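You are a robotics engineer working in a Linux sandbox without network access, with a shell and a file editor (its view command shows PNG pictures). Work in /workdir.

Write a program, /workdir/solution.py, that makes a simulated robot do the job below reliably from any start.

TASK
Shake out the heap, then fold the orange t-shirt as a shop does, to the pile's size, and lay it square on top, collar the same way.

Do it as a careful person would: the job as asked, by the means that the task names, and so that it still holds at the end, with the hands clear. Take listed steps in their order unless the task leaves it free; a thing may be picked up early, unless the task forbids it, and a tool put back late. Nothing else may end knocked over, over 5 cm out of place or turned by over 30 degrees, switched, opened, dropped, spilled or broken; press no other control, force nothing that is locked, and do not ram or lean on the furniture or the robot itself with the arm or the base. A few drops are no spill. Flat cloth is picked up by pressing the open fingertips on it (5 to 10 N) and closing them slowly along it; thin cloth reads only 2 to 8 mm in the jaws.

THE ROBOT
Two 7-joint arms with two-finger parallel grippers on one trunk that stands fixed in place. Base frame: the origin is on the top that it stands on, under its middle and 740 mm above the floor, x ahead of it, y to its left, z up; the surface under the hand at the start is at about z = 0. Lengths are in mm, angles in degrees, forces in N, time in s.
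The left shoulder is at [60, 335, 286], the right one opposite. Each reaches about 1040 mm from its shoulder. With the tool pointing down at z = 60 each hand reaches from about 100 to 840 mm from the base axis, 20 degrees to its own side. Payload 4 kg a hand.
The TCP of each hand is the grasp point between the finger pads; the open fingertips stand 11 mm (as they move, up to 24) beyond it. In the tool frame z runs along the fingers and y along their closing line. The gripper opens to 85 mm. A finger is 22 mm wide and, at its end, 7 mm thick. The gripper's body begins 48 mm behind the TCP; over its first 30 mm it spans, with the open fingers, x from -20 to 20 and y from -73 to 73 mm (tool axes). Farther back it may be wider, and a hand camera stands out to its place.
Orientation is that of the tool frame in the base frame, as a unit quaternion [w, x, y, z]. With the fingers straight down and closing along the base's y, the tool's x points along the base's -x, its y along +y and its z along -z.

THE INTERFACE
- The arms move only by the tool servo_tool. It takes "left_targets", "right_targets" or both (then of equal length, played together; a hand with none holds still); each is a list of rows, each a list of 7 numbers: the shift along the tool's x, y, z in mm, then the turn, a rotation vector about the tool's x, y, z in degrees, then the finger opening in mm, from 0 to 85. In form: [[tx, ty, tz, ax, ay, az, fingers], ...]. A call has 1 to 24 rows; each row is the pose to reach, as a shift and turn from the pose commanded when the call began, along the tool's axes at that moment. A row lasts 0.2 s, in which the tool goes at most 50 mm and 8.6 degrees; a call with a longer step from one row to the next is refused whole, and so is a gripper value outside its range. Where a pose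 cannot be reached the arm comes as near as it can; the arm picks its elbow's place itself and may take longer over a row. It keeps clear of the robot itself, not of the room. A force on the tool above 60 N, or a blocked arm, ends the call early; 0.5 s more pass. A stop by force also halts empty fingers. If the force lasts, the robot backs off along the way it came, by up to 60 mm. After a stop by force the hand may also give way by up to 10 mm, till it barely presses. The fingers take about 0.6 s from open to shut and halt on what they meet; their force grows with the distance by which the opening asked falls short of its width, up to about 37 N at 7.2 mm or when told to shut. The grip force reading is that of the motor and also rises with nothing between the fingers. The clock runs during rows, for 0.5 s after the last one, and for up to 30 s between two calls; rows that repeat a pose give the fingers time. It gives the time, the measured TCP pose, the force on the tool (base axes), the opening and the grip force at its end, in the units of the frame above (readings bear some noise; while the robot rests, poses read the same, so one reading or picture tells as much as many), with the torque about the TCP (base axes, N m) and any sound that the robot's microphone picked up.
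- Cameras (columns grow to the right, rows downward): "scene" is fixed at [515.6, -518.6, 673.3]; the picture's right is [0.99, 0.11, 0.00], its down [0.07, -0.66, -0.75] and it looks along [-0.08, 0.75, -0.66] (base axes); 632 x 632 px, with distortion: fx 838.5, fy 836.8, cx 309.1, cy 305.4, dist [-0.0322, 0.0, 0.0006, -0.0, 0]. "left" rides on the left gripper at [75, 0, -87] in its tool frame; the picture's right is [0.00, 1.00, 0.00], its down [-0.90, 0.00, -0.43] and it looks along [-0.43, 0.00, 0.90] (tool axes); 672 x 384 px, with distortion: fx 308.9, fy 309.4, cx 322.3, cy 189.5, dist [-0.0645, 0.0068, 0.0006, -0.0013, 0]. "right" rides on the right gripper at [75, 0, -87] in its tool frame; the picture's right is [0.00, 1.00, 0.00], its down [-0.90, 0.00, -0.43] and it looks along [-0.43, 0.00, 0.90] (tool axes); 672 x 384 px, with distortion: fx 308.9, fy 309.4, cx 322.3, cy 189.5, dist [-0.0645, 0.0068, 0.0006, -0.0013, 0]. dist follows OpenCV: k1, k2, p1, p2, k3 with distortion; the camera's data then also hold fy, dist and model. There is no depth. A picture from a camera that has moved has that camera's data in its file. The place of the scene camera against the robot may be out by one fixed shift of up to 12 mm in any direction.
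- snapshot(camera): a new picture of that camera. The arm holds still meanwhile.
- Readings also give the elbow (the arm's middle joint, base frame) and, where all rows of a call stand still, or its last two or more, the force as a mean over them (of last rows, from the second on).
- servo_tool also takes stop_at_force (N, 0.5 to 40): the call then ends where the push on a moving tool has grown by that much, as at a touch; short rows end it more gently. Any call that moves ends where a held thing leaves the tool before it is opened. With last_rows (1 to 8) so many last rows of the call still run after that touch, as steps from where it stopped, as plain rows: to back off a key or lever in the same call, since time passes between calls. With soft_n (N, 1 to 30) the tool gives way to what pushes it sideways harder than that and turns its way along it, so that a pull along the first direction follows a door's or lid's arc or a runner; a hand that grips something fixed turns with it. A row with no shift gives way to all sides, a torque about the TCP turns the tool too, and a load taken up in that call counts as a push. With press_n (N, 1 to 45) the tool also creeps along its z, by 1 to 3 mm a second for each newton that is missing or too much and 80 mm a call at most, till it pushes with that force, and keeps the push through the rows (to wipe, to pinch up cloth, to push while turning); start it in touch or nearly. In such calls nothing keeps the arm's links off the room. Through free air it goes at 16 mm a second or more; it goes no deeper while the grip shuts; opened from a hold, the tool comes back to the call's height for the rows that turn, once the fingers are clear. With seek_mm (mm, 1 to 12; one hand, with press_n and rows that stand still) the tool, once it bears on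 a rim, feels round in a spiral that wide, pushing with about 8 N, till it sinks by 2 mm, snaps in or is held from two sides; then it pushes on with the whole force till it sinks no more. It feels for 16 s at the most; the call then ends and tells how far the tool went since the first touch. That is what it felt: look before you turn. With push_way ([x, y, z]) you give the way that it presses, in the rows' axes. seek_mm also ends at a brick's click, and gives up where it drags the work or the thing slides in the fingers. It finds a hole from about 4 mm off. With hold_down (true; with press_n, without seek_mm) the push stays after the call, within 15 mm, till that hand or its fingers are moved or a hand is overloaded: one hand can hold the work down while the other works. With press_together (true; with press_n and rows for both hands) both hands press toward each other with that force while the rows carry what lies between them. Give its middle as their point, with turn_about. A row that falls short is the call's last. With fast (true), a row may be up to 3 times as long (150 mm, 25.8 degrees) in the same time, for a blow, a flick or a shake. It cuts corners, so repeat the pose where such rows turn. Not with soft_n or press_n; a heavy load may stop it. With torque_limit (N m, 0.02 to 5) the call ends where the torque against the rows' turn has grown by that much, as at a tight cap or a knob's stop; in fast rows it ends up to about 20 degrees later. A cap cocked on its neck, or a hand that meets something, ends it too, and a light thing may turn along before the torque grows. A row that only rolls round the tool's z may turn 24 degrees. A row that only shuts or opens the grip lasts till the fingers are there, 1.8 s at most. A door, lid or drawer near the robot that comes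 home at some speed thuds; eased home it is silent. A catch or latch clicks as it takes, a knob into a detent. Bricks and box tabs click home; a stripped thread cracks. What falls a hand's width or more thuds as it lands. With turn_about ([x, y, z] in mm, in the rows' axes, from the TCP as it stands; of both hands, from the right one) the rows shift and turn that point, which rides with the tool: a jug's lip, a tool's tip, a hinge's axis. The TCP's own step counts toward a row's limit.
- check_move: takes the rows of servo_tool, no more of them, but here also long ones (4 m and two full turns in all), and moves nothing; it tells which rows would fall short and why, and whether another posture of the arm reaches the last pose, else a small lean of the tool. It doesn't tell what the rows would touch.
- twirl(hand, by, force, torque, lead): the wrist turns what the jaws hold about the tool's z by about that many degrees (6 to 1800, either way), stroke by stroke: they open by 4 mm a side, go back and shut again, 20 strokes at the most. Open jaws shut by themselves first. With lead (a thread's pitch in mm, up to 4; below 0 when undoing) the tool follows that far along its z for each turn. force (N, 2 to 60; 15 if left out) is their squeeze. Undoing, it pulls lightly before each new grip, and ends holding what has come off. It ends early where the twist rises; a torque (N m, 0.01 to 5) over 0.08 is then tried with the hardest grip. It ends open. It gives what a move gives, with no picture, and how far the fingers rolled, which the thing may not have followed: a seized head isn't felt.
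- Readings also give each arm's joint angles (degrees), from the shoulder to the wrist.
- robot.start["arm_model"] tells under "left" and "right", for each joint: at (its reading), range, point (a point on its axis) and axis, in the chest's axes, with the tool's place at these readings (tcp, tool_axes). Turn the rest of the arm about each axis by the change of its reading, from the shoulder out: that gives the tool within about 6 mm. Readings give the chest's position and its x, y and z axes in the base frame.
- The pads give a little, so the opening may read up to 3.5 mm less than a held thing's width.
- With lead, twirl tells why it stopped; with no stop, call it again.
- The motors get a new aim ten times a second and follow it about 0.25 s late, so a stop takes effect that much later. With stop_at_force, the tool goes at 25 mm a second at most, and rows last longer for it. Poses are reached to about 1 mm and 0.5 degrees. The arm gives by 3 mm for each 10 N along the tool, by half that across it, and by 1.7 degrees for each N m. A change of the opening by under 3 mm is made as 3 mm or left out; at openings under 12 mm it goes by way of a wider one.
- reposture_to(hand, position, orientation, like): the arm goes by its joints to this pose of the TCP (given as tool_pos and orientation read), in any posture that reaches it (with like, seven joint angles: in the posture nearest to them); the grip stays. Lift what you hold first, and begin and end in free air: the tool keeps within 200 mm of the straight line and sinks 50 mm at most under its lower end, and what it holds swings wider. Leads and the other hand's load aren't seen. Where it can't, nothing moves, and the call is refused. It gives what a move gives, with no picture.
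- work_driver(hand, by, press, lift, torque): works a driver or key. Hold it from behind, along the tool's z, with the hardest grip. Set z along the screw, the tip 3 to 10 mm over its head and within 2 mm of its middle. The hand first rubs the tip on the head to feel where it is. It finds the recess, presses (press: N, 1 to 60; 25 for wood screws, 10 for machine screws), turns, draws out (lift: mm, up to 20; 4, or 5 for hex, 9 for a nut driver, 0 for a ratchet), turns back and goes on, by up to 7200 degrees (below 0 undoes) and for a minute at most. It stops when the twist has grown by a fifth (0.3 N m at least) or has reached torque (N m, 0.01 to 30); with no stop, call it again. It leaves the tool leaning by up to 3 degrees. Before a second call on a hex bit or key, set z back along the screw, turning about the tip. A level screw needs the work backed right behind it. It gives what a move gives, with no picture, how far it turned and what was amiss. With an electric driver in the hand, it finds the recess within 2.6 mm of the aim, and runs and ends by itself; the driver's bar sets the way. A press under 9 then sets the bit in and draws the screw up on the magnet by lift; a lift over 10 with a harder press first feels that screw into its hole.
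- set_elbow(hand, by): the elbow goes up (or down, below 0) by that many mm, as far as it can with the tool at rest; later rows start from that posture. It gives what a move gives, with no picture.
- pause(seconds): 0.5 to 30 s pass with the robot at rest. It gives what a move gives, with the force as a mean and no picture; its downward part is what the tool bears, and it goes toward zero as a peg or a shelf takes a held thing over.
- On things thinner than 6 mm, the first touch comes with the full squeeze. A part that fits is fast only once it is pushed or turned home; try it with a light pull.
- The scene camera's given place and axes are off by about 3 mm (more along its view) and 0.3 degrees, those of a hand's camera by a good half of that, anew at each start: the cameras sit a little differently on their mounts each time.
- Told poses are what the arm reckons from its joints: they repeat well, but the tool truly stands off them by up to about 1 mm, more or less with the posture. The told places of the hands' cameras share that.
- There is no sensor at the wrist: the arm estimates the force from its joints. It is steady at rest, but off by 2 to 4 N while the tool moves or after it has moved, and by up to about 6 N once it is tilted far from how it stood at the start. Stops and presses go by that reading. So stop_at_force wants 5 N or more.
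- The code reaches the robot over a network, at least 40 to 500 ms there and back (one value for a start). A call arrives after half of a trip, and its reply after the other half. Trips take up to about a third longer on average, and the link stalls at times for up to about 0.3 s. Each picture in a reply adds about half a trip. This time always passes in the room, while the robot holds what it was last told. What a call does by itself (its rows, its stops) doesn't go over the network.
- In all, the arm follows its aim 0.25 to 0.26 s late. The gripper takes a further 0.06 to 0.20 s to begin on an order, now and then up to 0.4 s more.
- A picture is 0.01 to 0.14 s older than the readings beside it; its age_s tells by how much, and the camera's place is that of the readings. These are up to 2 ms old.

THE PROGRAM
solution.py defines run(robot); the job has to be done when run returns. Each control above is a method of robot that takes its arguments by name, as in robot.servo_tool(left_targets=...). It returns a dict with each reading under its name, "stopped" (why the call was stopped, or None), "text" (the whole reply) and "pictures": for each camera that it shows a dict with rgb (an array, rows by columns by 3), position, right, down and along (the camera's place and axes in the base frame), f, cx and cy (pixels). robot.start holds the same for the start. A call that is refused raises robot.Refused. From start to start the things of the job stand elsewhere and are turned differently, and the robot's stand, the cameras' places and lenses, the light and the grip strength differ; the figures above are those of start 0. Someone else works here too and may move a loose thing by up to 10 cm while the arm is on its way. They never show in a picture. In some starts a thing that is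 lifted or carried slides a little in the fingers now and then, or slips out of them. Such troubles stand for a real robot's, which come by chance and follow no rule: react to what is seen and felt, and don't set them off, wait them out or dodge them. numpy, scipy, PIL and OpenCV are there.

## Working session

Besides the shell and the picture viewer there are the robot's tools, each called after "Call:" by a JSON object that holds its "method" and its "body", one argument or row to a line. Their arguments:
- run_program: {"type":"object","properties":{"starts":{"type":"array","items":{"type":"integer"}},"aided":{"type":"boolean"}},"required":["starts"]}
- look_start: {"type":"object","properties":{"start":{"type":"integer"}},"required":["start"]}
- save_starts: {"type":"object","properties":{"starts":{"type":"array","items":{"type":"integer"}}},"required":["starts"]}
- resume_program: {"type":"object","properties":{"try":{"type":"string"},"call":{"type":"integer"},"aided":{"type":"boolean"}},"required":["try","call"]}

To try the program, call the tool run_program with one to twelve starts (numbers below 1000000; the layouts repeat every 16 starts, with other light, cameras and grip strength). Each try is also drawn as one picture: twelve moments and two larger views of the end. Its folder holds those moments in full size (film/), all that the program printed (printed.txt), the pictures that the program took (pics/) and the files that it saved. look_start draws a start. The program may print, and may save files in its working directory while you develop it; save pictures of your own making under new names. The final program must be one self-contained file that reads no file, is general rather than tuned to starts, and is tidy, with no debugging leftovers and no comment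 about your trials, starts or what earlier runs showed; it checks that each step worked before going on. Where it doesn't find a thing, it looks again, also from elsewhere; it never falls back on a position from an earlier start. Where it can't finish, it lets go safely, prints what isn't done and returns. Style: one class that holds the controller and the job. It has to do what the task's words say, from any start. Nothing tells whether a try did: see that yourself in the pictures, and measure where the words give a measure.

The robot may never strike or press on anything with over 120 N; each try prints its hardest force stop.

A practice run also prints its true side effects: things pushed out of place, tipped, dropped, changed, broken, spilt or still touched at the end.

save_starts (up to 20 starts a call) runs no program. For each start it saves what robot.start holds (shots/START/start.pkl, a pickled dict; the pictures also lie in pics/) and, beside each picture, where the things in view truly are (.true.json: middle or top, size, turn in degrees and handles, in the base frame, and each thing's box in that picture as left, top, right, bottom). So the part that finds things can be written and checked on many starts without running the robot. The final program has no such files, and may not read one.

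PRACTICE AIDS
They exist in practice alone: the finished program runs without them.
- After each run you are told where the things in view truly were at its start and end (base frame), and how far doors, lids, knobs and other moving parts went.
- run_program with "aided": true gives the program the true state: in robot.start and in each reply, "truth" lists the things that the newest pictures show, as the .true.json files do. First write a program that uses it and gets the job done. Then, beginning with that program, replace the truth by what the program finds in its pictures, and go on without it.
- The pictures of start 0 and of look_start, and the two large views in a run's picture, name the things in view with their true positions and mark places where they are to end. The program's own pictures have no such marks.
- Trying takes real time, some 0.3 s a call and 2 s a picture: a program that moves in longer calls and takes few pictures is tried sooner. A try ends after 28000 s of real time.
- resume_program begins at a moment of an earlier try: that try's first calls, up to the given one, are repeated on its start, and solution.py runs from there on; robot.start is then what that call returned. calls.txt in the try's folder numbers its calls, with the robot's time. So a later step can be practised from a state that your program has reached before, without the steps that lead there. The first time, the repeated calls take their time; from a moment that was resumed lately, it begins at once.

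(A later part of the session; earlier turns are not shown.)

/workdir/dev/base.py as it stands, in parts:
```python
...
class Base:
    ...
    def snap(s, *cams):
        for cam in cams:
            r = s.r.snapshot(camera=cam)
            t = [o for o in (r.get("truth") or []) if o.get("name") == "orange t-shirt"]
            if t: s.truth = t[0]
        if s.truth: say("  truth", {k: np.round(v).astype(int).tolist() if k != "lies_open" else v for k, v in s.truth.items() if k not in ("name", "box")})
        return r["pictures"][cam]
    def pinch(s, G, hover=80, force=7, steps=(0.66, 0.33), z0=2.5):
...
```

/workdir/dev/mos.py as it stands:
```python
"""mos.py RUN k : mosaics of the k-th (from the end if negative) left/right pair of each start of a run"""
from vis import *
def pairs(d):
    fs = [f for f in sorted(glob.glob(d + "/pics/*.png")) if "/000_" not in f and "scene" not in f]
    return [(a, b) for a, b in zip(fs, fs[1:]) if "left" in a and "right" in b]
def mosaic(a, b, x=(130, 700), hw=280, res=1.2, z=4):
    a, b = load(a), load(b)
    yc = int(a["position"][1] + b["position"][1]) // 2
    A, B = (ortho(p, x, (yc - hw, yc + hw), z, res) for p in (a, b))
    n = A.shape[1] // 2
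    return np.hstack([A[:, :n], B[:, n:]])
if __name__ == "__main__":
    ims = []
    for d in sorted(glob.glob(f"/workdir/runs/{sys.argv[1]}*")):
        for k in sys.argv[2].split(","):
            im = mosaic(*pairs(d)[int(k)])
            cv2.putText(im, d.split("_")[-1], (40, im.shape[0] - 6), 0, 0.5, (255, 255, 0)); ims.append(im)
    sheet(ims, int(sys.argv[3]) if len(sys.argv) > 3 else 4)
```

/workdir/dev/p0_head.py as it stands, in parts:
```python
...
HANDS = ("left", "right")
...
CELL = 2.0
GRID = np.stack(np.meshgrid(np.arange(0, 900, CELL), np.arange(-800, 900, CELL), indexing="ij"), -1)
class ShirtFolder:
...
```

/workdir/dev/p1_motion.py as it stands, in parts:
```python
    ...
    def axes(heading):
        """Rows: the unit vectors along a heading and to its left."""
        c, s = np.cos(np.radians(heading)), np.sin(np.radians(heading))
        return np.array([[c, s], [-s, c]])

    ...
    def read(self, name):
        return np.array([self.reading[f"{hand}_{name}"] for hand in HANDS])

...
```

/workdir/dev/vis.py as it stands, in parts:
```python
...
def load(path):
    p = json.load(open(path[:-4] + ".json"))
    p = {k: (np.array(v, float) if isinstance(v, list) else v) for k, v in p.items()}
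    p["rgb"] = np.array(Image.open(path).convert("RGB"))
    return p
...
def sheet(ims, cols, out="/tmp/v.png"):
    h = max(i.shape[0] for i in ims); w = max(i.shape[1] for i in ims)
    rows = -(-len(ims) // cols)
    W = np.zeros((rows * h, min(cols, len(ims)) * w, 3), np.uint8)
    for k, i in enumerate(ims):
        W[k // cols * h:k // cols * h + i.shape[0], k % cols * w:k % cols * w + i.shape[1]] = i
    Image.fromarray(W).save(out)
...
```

View /tmp/v.png

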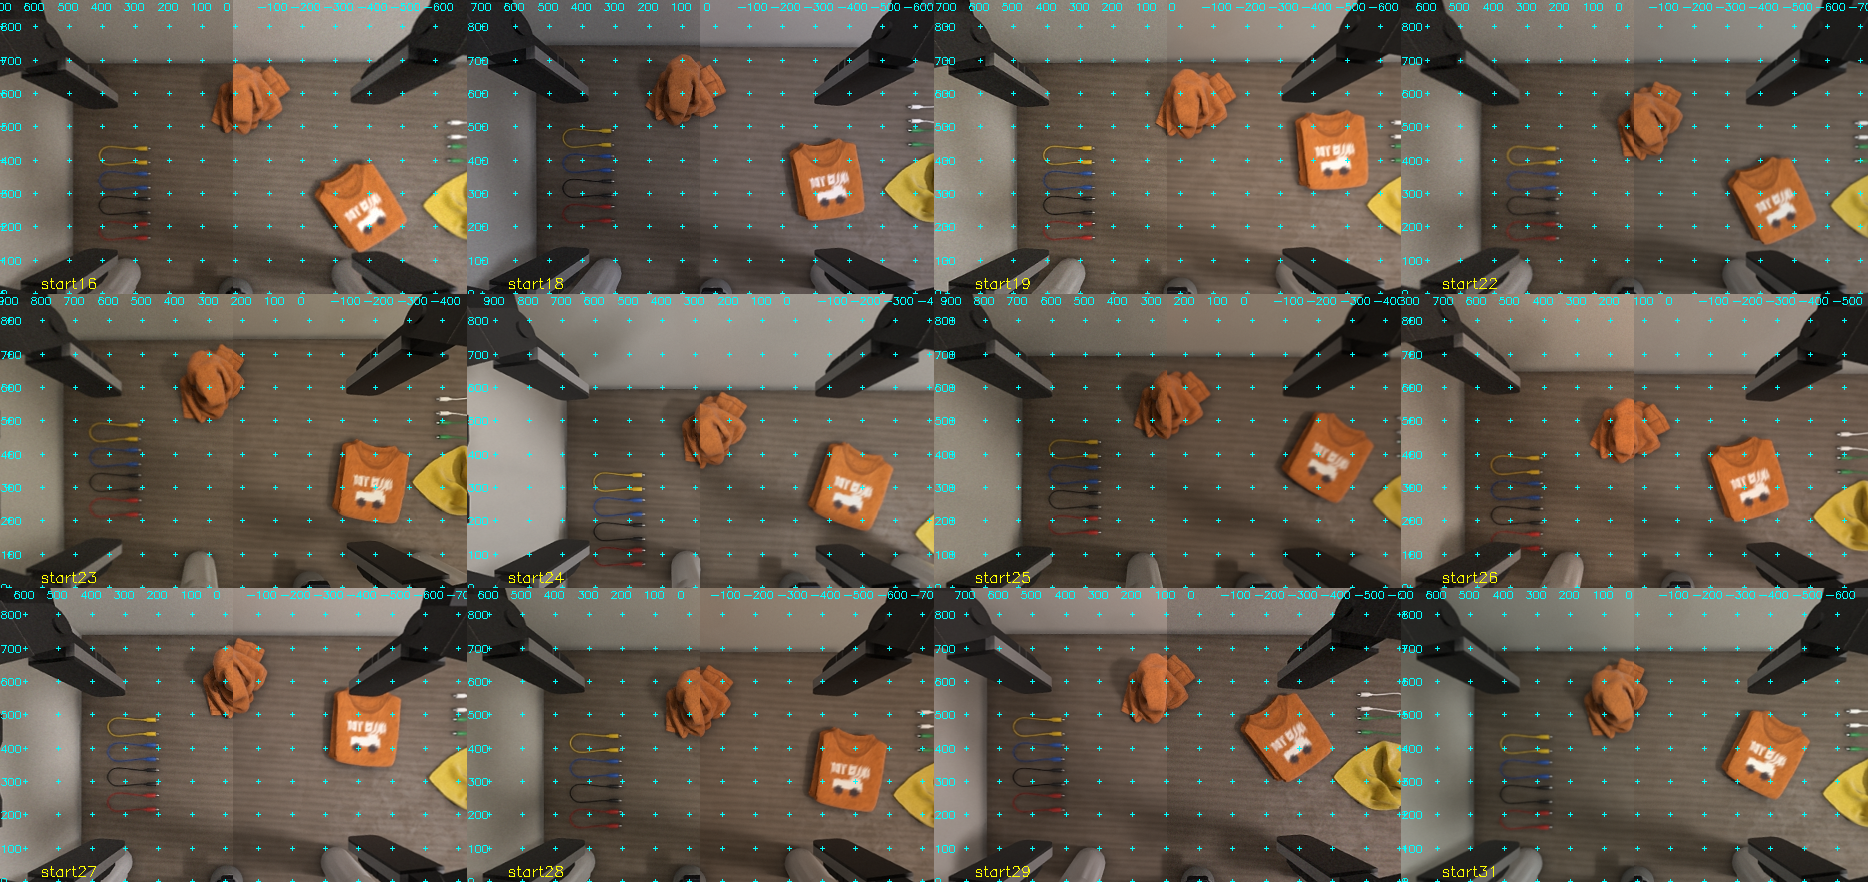

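```bash
cd /workdir/dev; cat > p2_sight.py <<'E'
    # ---- Sight ----

    def snap(self, i):
        return self.robot.snapshot(camera=HANDS[i])["pictures"][HANDS[i]]

    @staticmethod
    def project(picture, z):
        """The pixel of each grid cell at height z, and whether it shows beside the open fingers."""
        rays = np.dstack([GRID, np.full(GRID.shape[:2], z)]) - picture["position"]
        depth = np.maximum(rays @ picture["along"], 1)
        x, y = rays @ picture["right"] / depth, rays @ picture["down"] / depth
        k1, k2, p1, p2, k3 = picture["dist"]
        r2 = np.minimum(x * x + y * y, 3)
        scale = 1 + r2 * (k1 + r2 * (k2 + r2 * k3))
        u = picture["f"] * (x * scale + 2 * p1 * x * y + p2 * (r2 + 2 * x * x)) + picture["cx"]
        v = picture["fy"] * (y * scale + p1 * (r2 + 2 * y * y) + 2 * p2 * x * y) + picture["cy"]
        rows, columns = picture["rgb"].shape[:2]
        inside = (r2 < 3) & (u > 1) & (u < columns - 2) & (v > 1) & (v < rows - 14)
        return u.astype(np.float32), v.astype(np.float32), inside & ((y < 0.125) | (np.abs(x) < 0.32))

    def top_view(self, pictures, z):
        """Log colours on the grid relative to the bare table's, each cell from the nearest camera."""
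        total, weights = 0, 0
        for picture in pictures:
            u, v, seen = self.project(picture, z)
            rgb = cv2.GaussianBlur(picture["rgb"].astype(np.float32), (0, 0), 0.7)
            colour = np.log(cv2.remap(rgb, u, v, cv2.INTER_LINEAR) + 4)
            camera = picture["position"][:Z]
            near = np.all(GRID < np.minimum(self.walls, camera + 200), axis=2)
            table = seen & near & (colour[..., 0] - colour[..., 2] < 0.7)
            weight = seen * np.exp(-np.linalg.norm(GRID - camera, axis=2) / 30)
            total = total + weight[..., None] * (colour - np.median(colour[table], axis=0))
            weights = weights + weight
        return (total / np.maximum(weights, 1e-30)[..., None]).astype(np.float32), weights > 0

    @staticmethod
    def orange(colour):
        """Where orange cloth lies, its print included."""
        red, green = colour[..., 0] - colour[..., 1], colour[..., 1] - colour[..., 2]
        mask = (red > 0.2) & (green > 0.17) & (red + green > 0.52) & (green < 3.5 * red)
        return ndimage.binary_opening(ndimage.binary_fill_holes(mask), iterations=2)

    @staticmethod
    def ink(colour, cloth):
        """The white and the dark parts of the print on a piece of cloth."""
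        grey = ndimage.binary_erosion(cloth, iterations=2) & (colour[..., 0] - colour[..., 2] < 0.3)
        return grey & (colour[..., 2] > 0.4), grey & (colour[..., 0] < 0)

    @staticmethod
    def blobs(mask, least=12000):
        """The separate pieces of a mask that cover at least so many square mm, largest first."""
        labels, _ = ndimage.label(mask)
        areas = np.bincount(labels.ravel())[1:] * CELL ** 2
        return [labels == k + 1 for k in np.argsort(-areas) if areas[k] >= least]

    def find_walls(self, colour, seen):
        """Where the table ends ahead and on the left: the strongest straight change of colour."""
        walls = []
        bare = np.where((seen & ~self.orange(colour))[..., None], colour, np.nan)
        for axis, view in ((X, bare), (Y, bare.swapaxes(0, 1))):
            places = np.unique(GRID[..., axis])[4:-4]
            if walls:
                view = view[:, :int(walls[0] / CELL)]
            change = view[8:] - view[:-8]
            lines = (places > 400) & (np.isfinite(change[..., 0]).sum(axis=1) * CELL > 200)
            change = np.nanmedian(change[lines], axis=1)
            strength = np.abs(change[:, 1]) + 3 * np.abs(change[:, 0] - change[:, 1])
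            walls.append(places[lines][np.argmax(strength)] - 2 * CELL)
        return np.array(walls)

    @staticmethod
    def clutter(colour, seen):
        """Where anything stands out from the table around it."""
        levels = np.clip(colour * 80 + 128, 0, 255).astype(np.uint8)
        change = (levels - cv2.medianBlur(levels, 25).astype(float)) / 80
        stands_out = (np.abs(change).max(axis=2) > 0.3) | (np.ptp(colour, axis=2) > 0.5)
        return ndimage.binary_opening(stands_out & ndimage.binary_erosion(seen, iterations=6))

E
cat > off.py <<'E'
"""offline access to the class"""
import pickle, glob, sys
from vis import load, sheet
from mos import pairs
src = "".join(open(f"/workdir/dev/{f}").read() for f in sorted(x.split("/")[-1] for x in glob.glob("/workdir/dev/p[0-9]_*.py")))
exec(compile(src, "sol", "exec"))
class Fake:
    Refused = ValueError
    def __init__(s, k): s.start = pickle.load(open(f"/workdir/shots/{k % 16}/start.pkl", "rb"))
WX = {8: 591, 10: 641, 2: 741, 7: 741, 11: 741, 13: 741}
WY = {6: 226, 11: 226, 12: 226, 2: 326, 10: 426, 13: 426, 8: 476, 9: 476, 7: 526}
PILE = [(269,-360,-57),(360,-370,-71),(346,-325,-81),(427,-438,-86),(298,-408,-95),(435,-417,-105),(288,-421,-65),(319,-172,-100),(310,-152,-110),(396,-211,-121),(331,-203,-73),(463,-404,-95),(342,-460,-100),(433,-255,-55),(368,-376,-105),(384,-376,-118)]
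def num(d): return int(d.split("start")[-1].split("_")[0])
def folder(k, walls=True):
    f = ShirtFolder(Fake(k))
    if walls: f.walls = np.array([WX.get(k % 16, 691), WY.get(k % 16, 276) + 205.])
    return f
def show(colour, marks=(), x=(60, 760), y=(-320, 320), label="", zoom=1.5, masks=()):
    im = np.clip(np.exp(colour) * [105, 92, 80], 0, 255).astype(np.uint8)
    im = cv2.resize(im, None, fx=zoom, fy=zoom, interpolation=cv2.INTER_CUBIC)
    px = lambda p: (int(round(((p[1] + 800) / CELL + .5) * zoom - .5)), int(round((p[0] / CELL + .5) * zoom - .5)))
    for m, c in masks:
        cs, _ = cv2.findContours(cv2.resize(m.astype(np.uint8), None, fx=zoom, fy=zoom, interpolation=cv2.INTER_NEAREST), cv2.RETR_LIST, cv2.CHAIN_APPROX_NONE)
        cv2.drawContours(im, cs, -1, c, 1)
    for m in marks:
        m = np.asarray(m)
        if m.ndim == 1: cv2.circle(im, px(m), 3, (0, 255, 255), -1)
        else: cv2.polylines(im, [np.array([px(p) for p in m])], len(m) > 2, (0, 255, 0), 1)
    a, b = px((x[0], y[0])), px((x[1], y[1]))
    im = np.ascontiguousarray(im[max(a[1], 0):b[1], max(a[0], 0):b[0]][::-1, ::-1])
    cv2.putText(im, label, (4, im.shape[0] - 6), 0, 0.45, (255, 255, 0))
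    return im
E
python3 - <<'E'
from off import *
import time
ims=[]
for d in sorted(glob.glob("/workdir/runs/009*")):
    k=num(d); f=folder(k,False); pics=[load(p) for p in pairs(d)[0]]
    t=time.time()
    c,seen=f.top_view(pics,0); t1=time.time()-t
    w=f.find_walls(c,seen); bl=f.blobs(f.orange(c)); cl=f.clutter(c,seen)
    print(k,w-folder(k).walls,[(int(b.sum()*4),*[int(i.sum()*4) for i in f.ink(c,b)]) for b in bl],round(t1,2),round(time.time()-t,2))
    ims.append(show(c,x=(0,880),y=(-750,800),zoom=0.6,masks=[(cl,(0,255,255))]+[(b,(0,255,0)) for b in bl],label=str(k)))
sheet(ims,4)
E
```

```text
16 [1. 7.] [(43592, 6096, 524), (31624, 0, 0)] 0.15 0.3
18 [1. 7.] [(44012, 5848, 572), (31556, 0, 0)] 0.14 0.3
19 [3. 9.] [(45060, 6024, 504), (31640, 0, 0)] 0.12 0.29
22 [1. 9.] [(44944, 6032, 504), (30116, 0, 0)] 0.12 0.32
23 [5. 5.] [(44716, 6084, 520), (31220, 0, 0)] 0.13 0.28
24 [3. 5.] [(44784, 6328, 468), (29308, 0, 0)] 0.11 0.26
25 [3. 9.] [(45048, 6332, 432), (30524, 0, 0)] 0.12 0.26
26 [1. 7.] [(43776, 6008, 540), (29484, 0, 0)] 0.12 0.25
27 [-1.  1.] [(39408, 5832, 524), (30424, 0, 0)] 0.12 0.26
28 [-1.  5.] [(44876, 6012, 540), (30292, 0, 0)] 0.13 0.32
29 [1. 7.] [(43364, 5812, 560), (30092, 0, 0)] 0.13 0.27
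31 [-1.  9.] [(43296, 5948, 536), (30284, 0, 0)] 0.12 0.26
```

View /tmp/v.png

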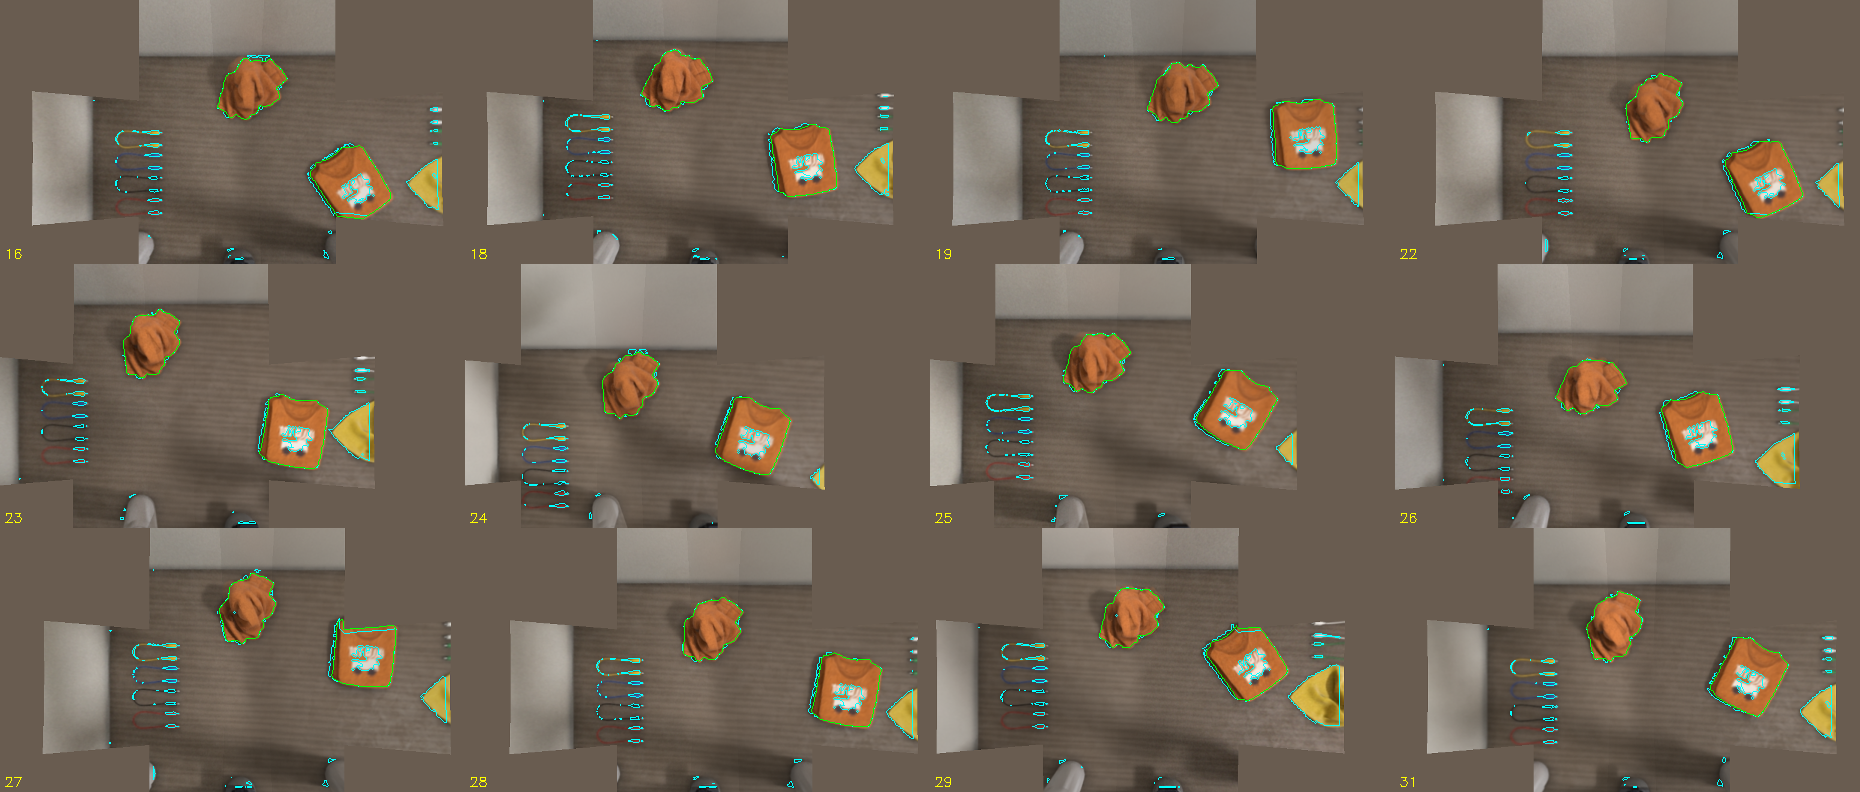

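```bash
cd /workdir/dev; python3 - <<'E'
from off import *
import json
ims=[]
for d in sorted(glob.glob("/workdir/runs/009*"))[:8]:
    k=num(d); f=folder(k); pics=[load(p) for p in pairs(d)[0]]
    c,seen=f.top_view(pics,4); b=f.blobs(f.orange(c))[1]
    t=[o for o in json.load(open(glob.glob(f"/workdir/shots/{k%16}/pics/*scene.true.json")[0]))["things"] if o["name"]=="orange t-shirt"][0]
    R,L=np.array(t["own_corners"][2][:2]),np.array(t["own_corners"][3][:2])
    u=(L-R)/np.linalg.norm(L-R); a=np.degrees(np.arctan2(-u[0],u[1]))-22.7
    P=GRID[b&~ndimage.binary_erosion(b)]
    D=np.linalg.norm(P[:,None]-P,axis=2); i,j=np.unravel_index(D.argmax(),D.shape)
    m=P.mean(0)
    gl=L+np.array([15,0])@f.axes(a); gr=R+np.array([7,10])@f.axes(a)
    bar=lambda g,yaw:np.array([g+20*f.axes(yaw)[1],g-20*f.axes(yaw)[1]])
    ims.append(show(c,[L,R,P[[i,j]],bar(gl,a-10),bar(gr,min(15,35+a))],x=(m[0]-150,m[0]+150),y=(m[1]-150,m[1]+150),zoom=3,label=f"{k} {a:.0f} {D.max():.0f}"))
sheet(ims,4)
E
```

```text
(no output)
```

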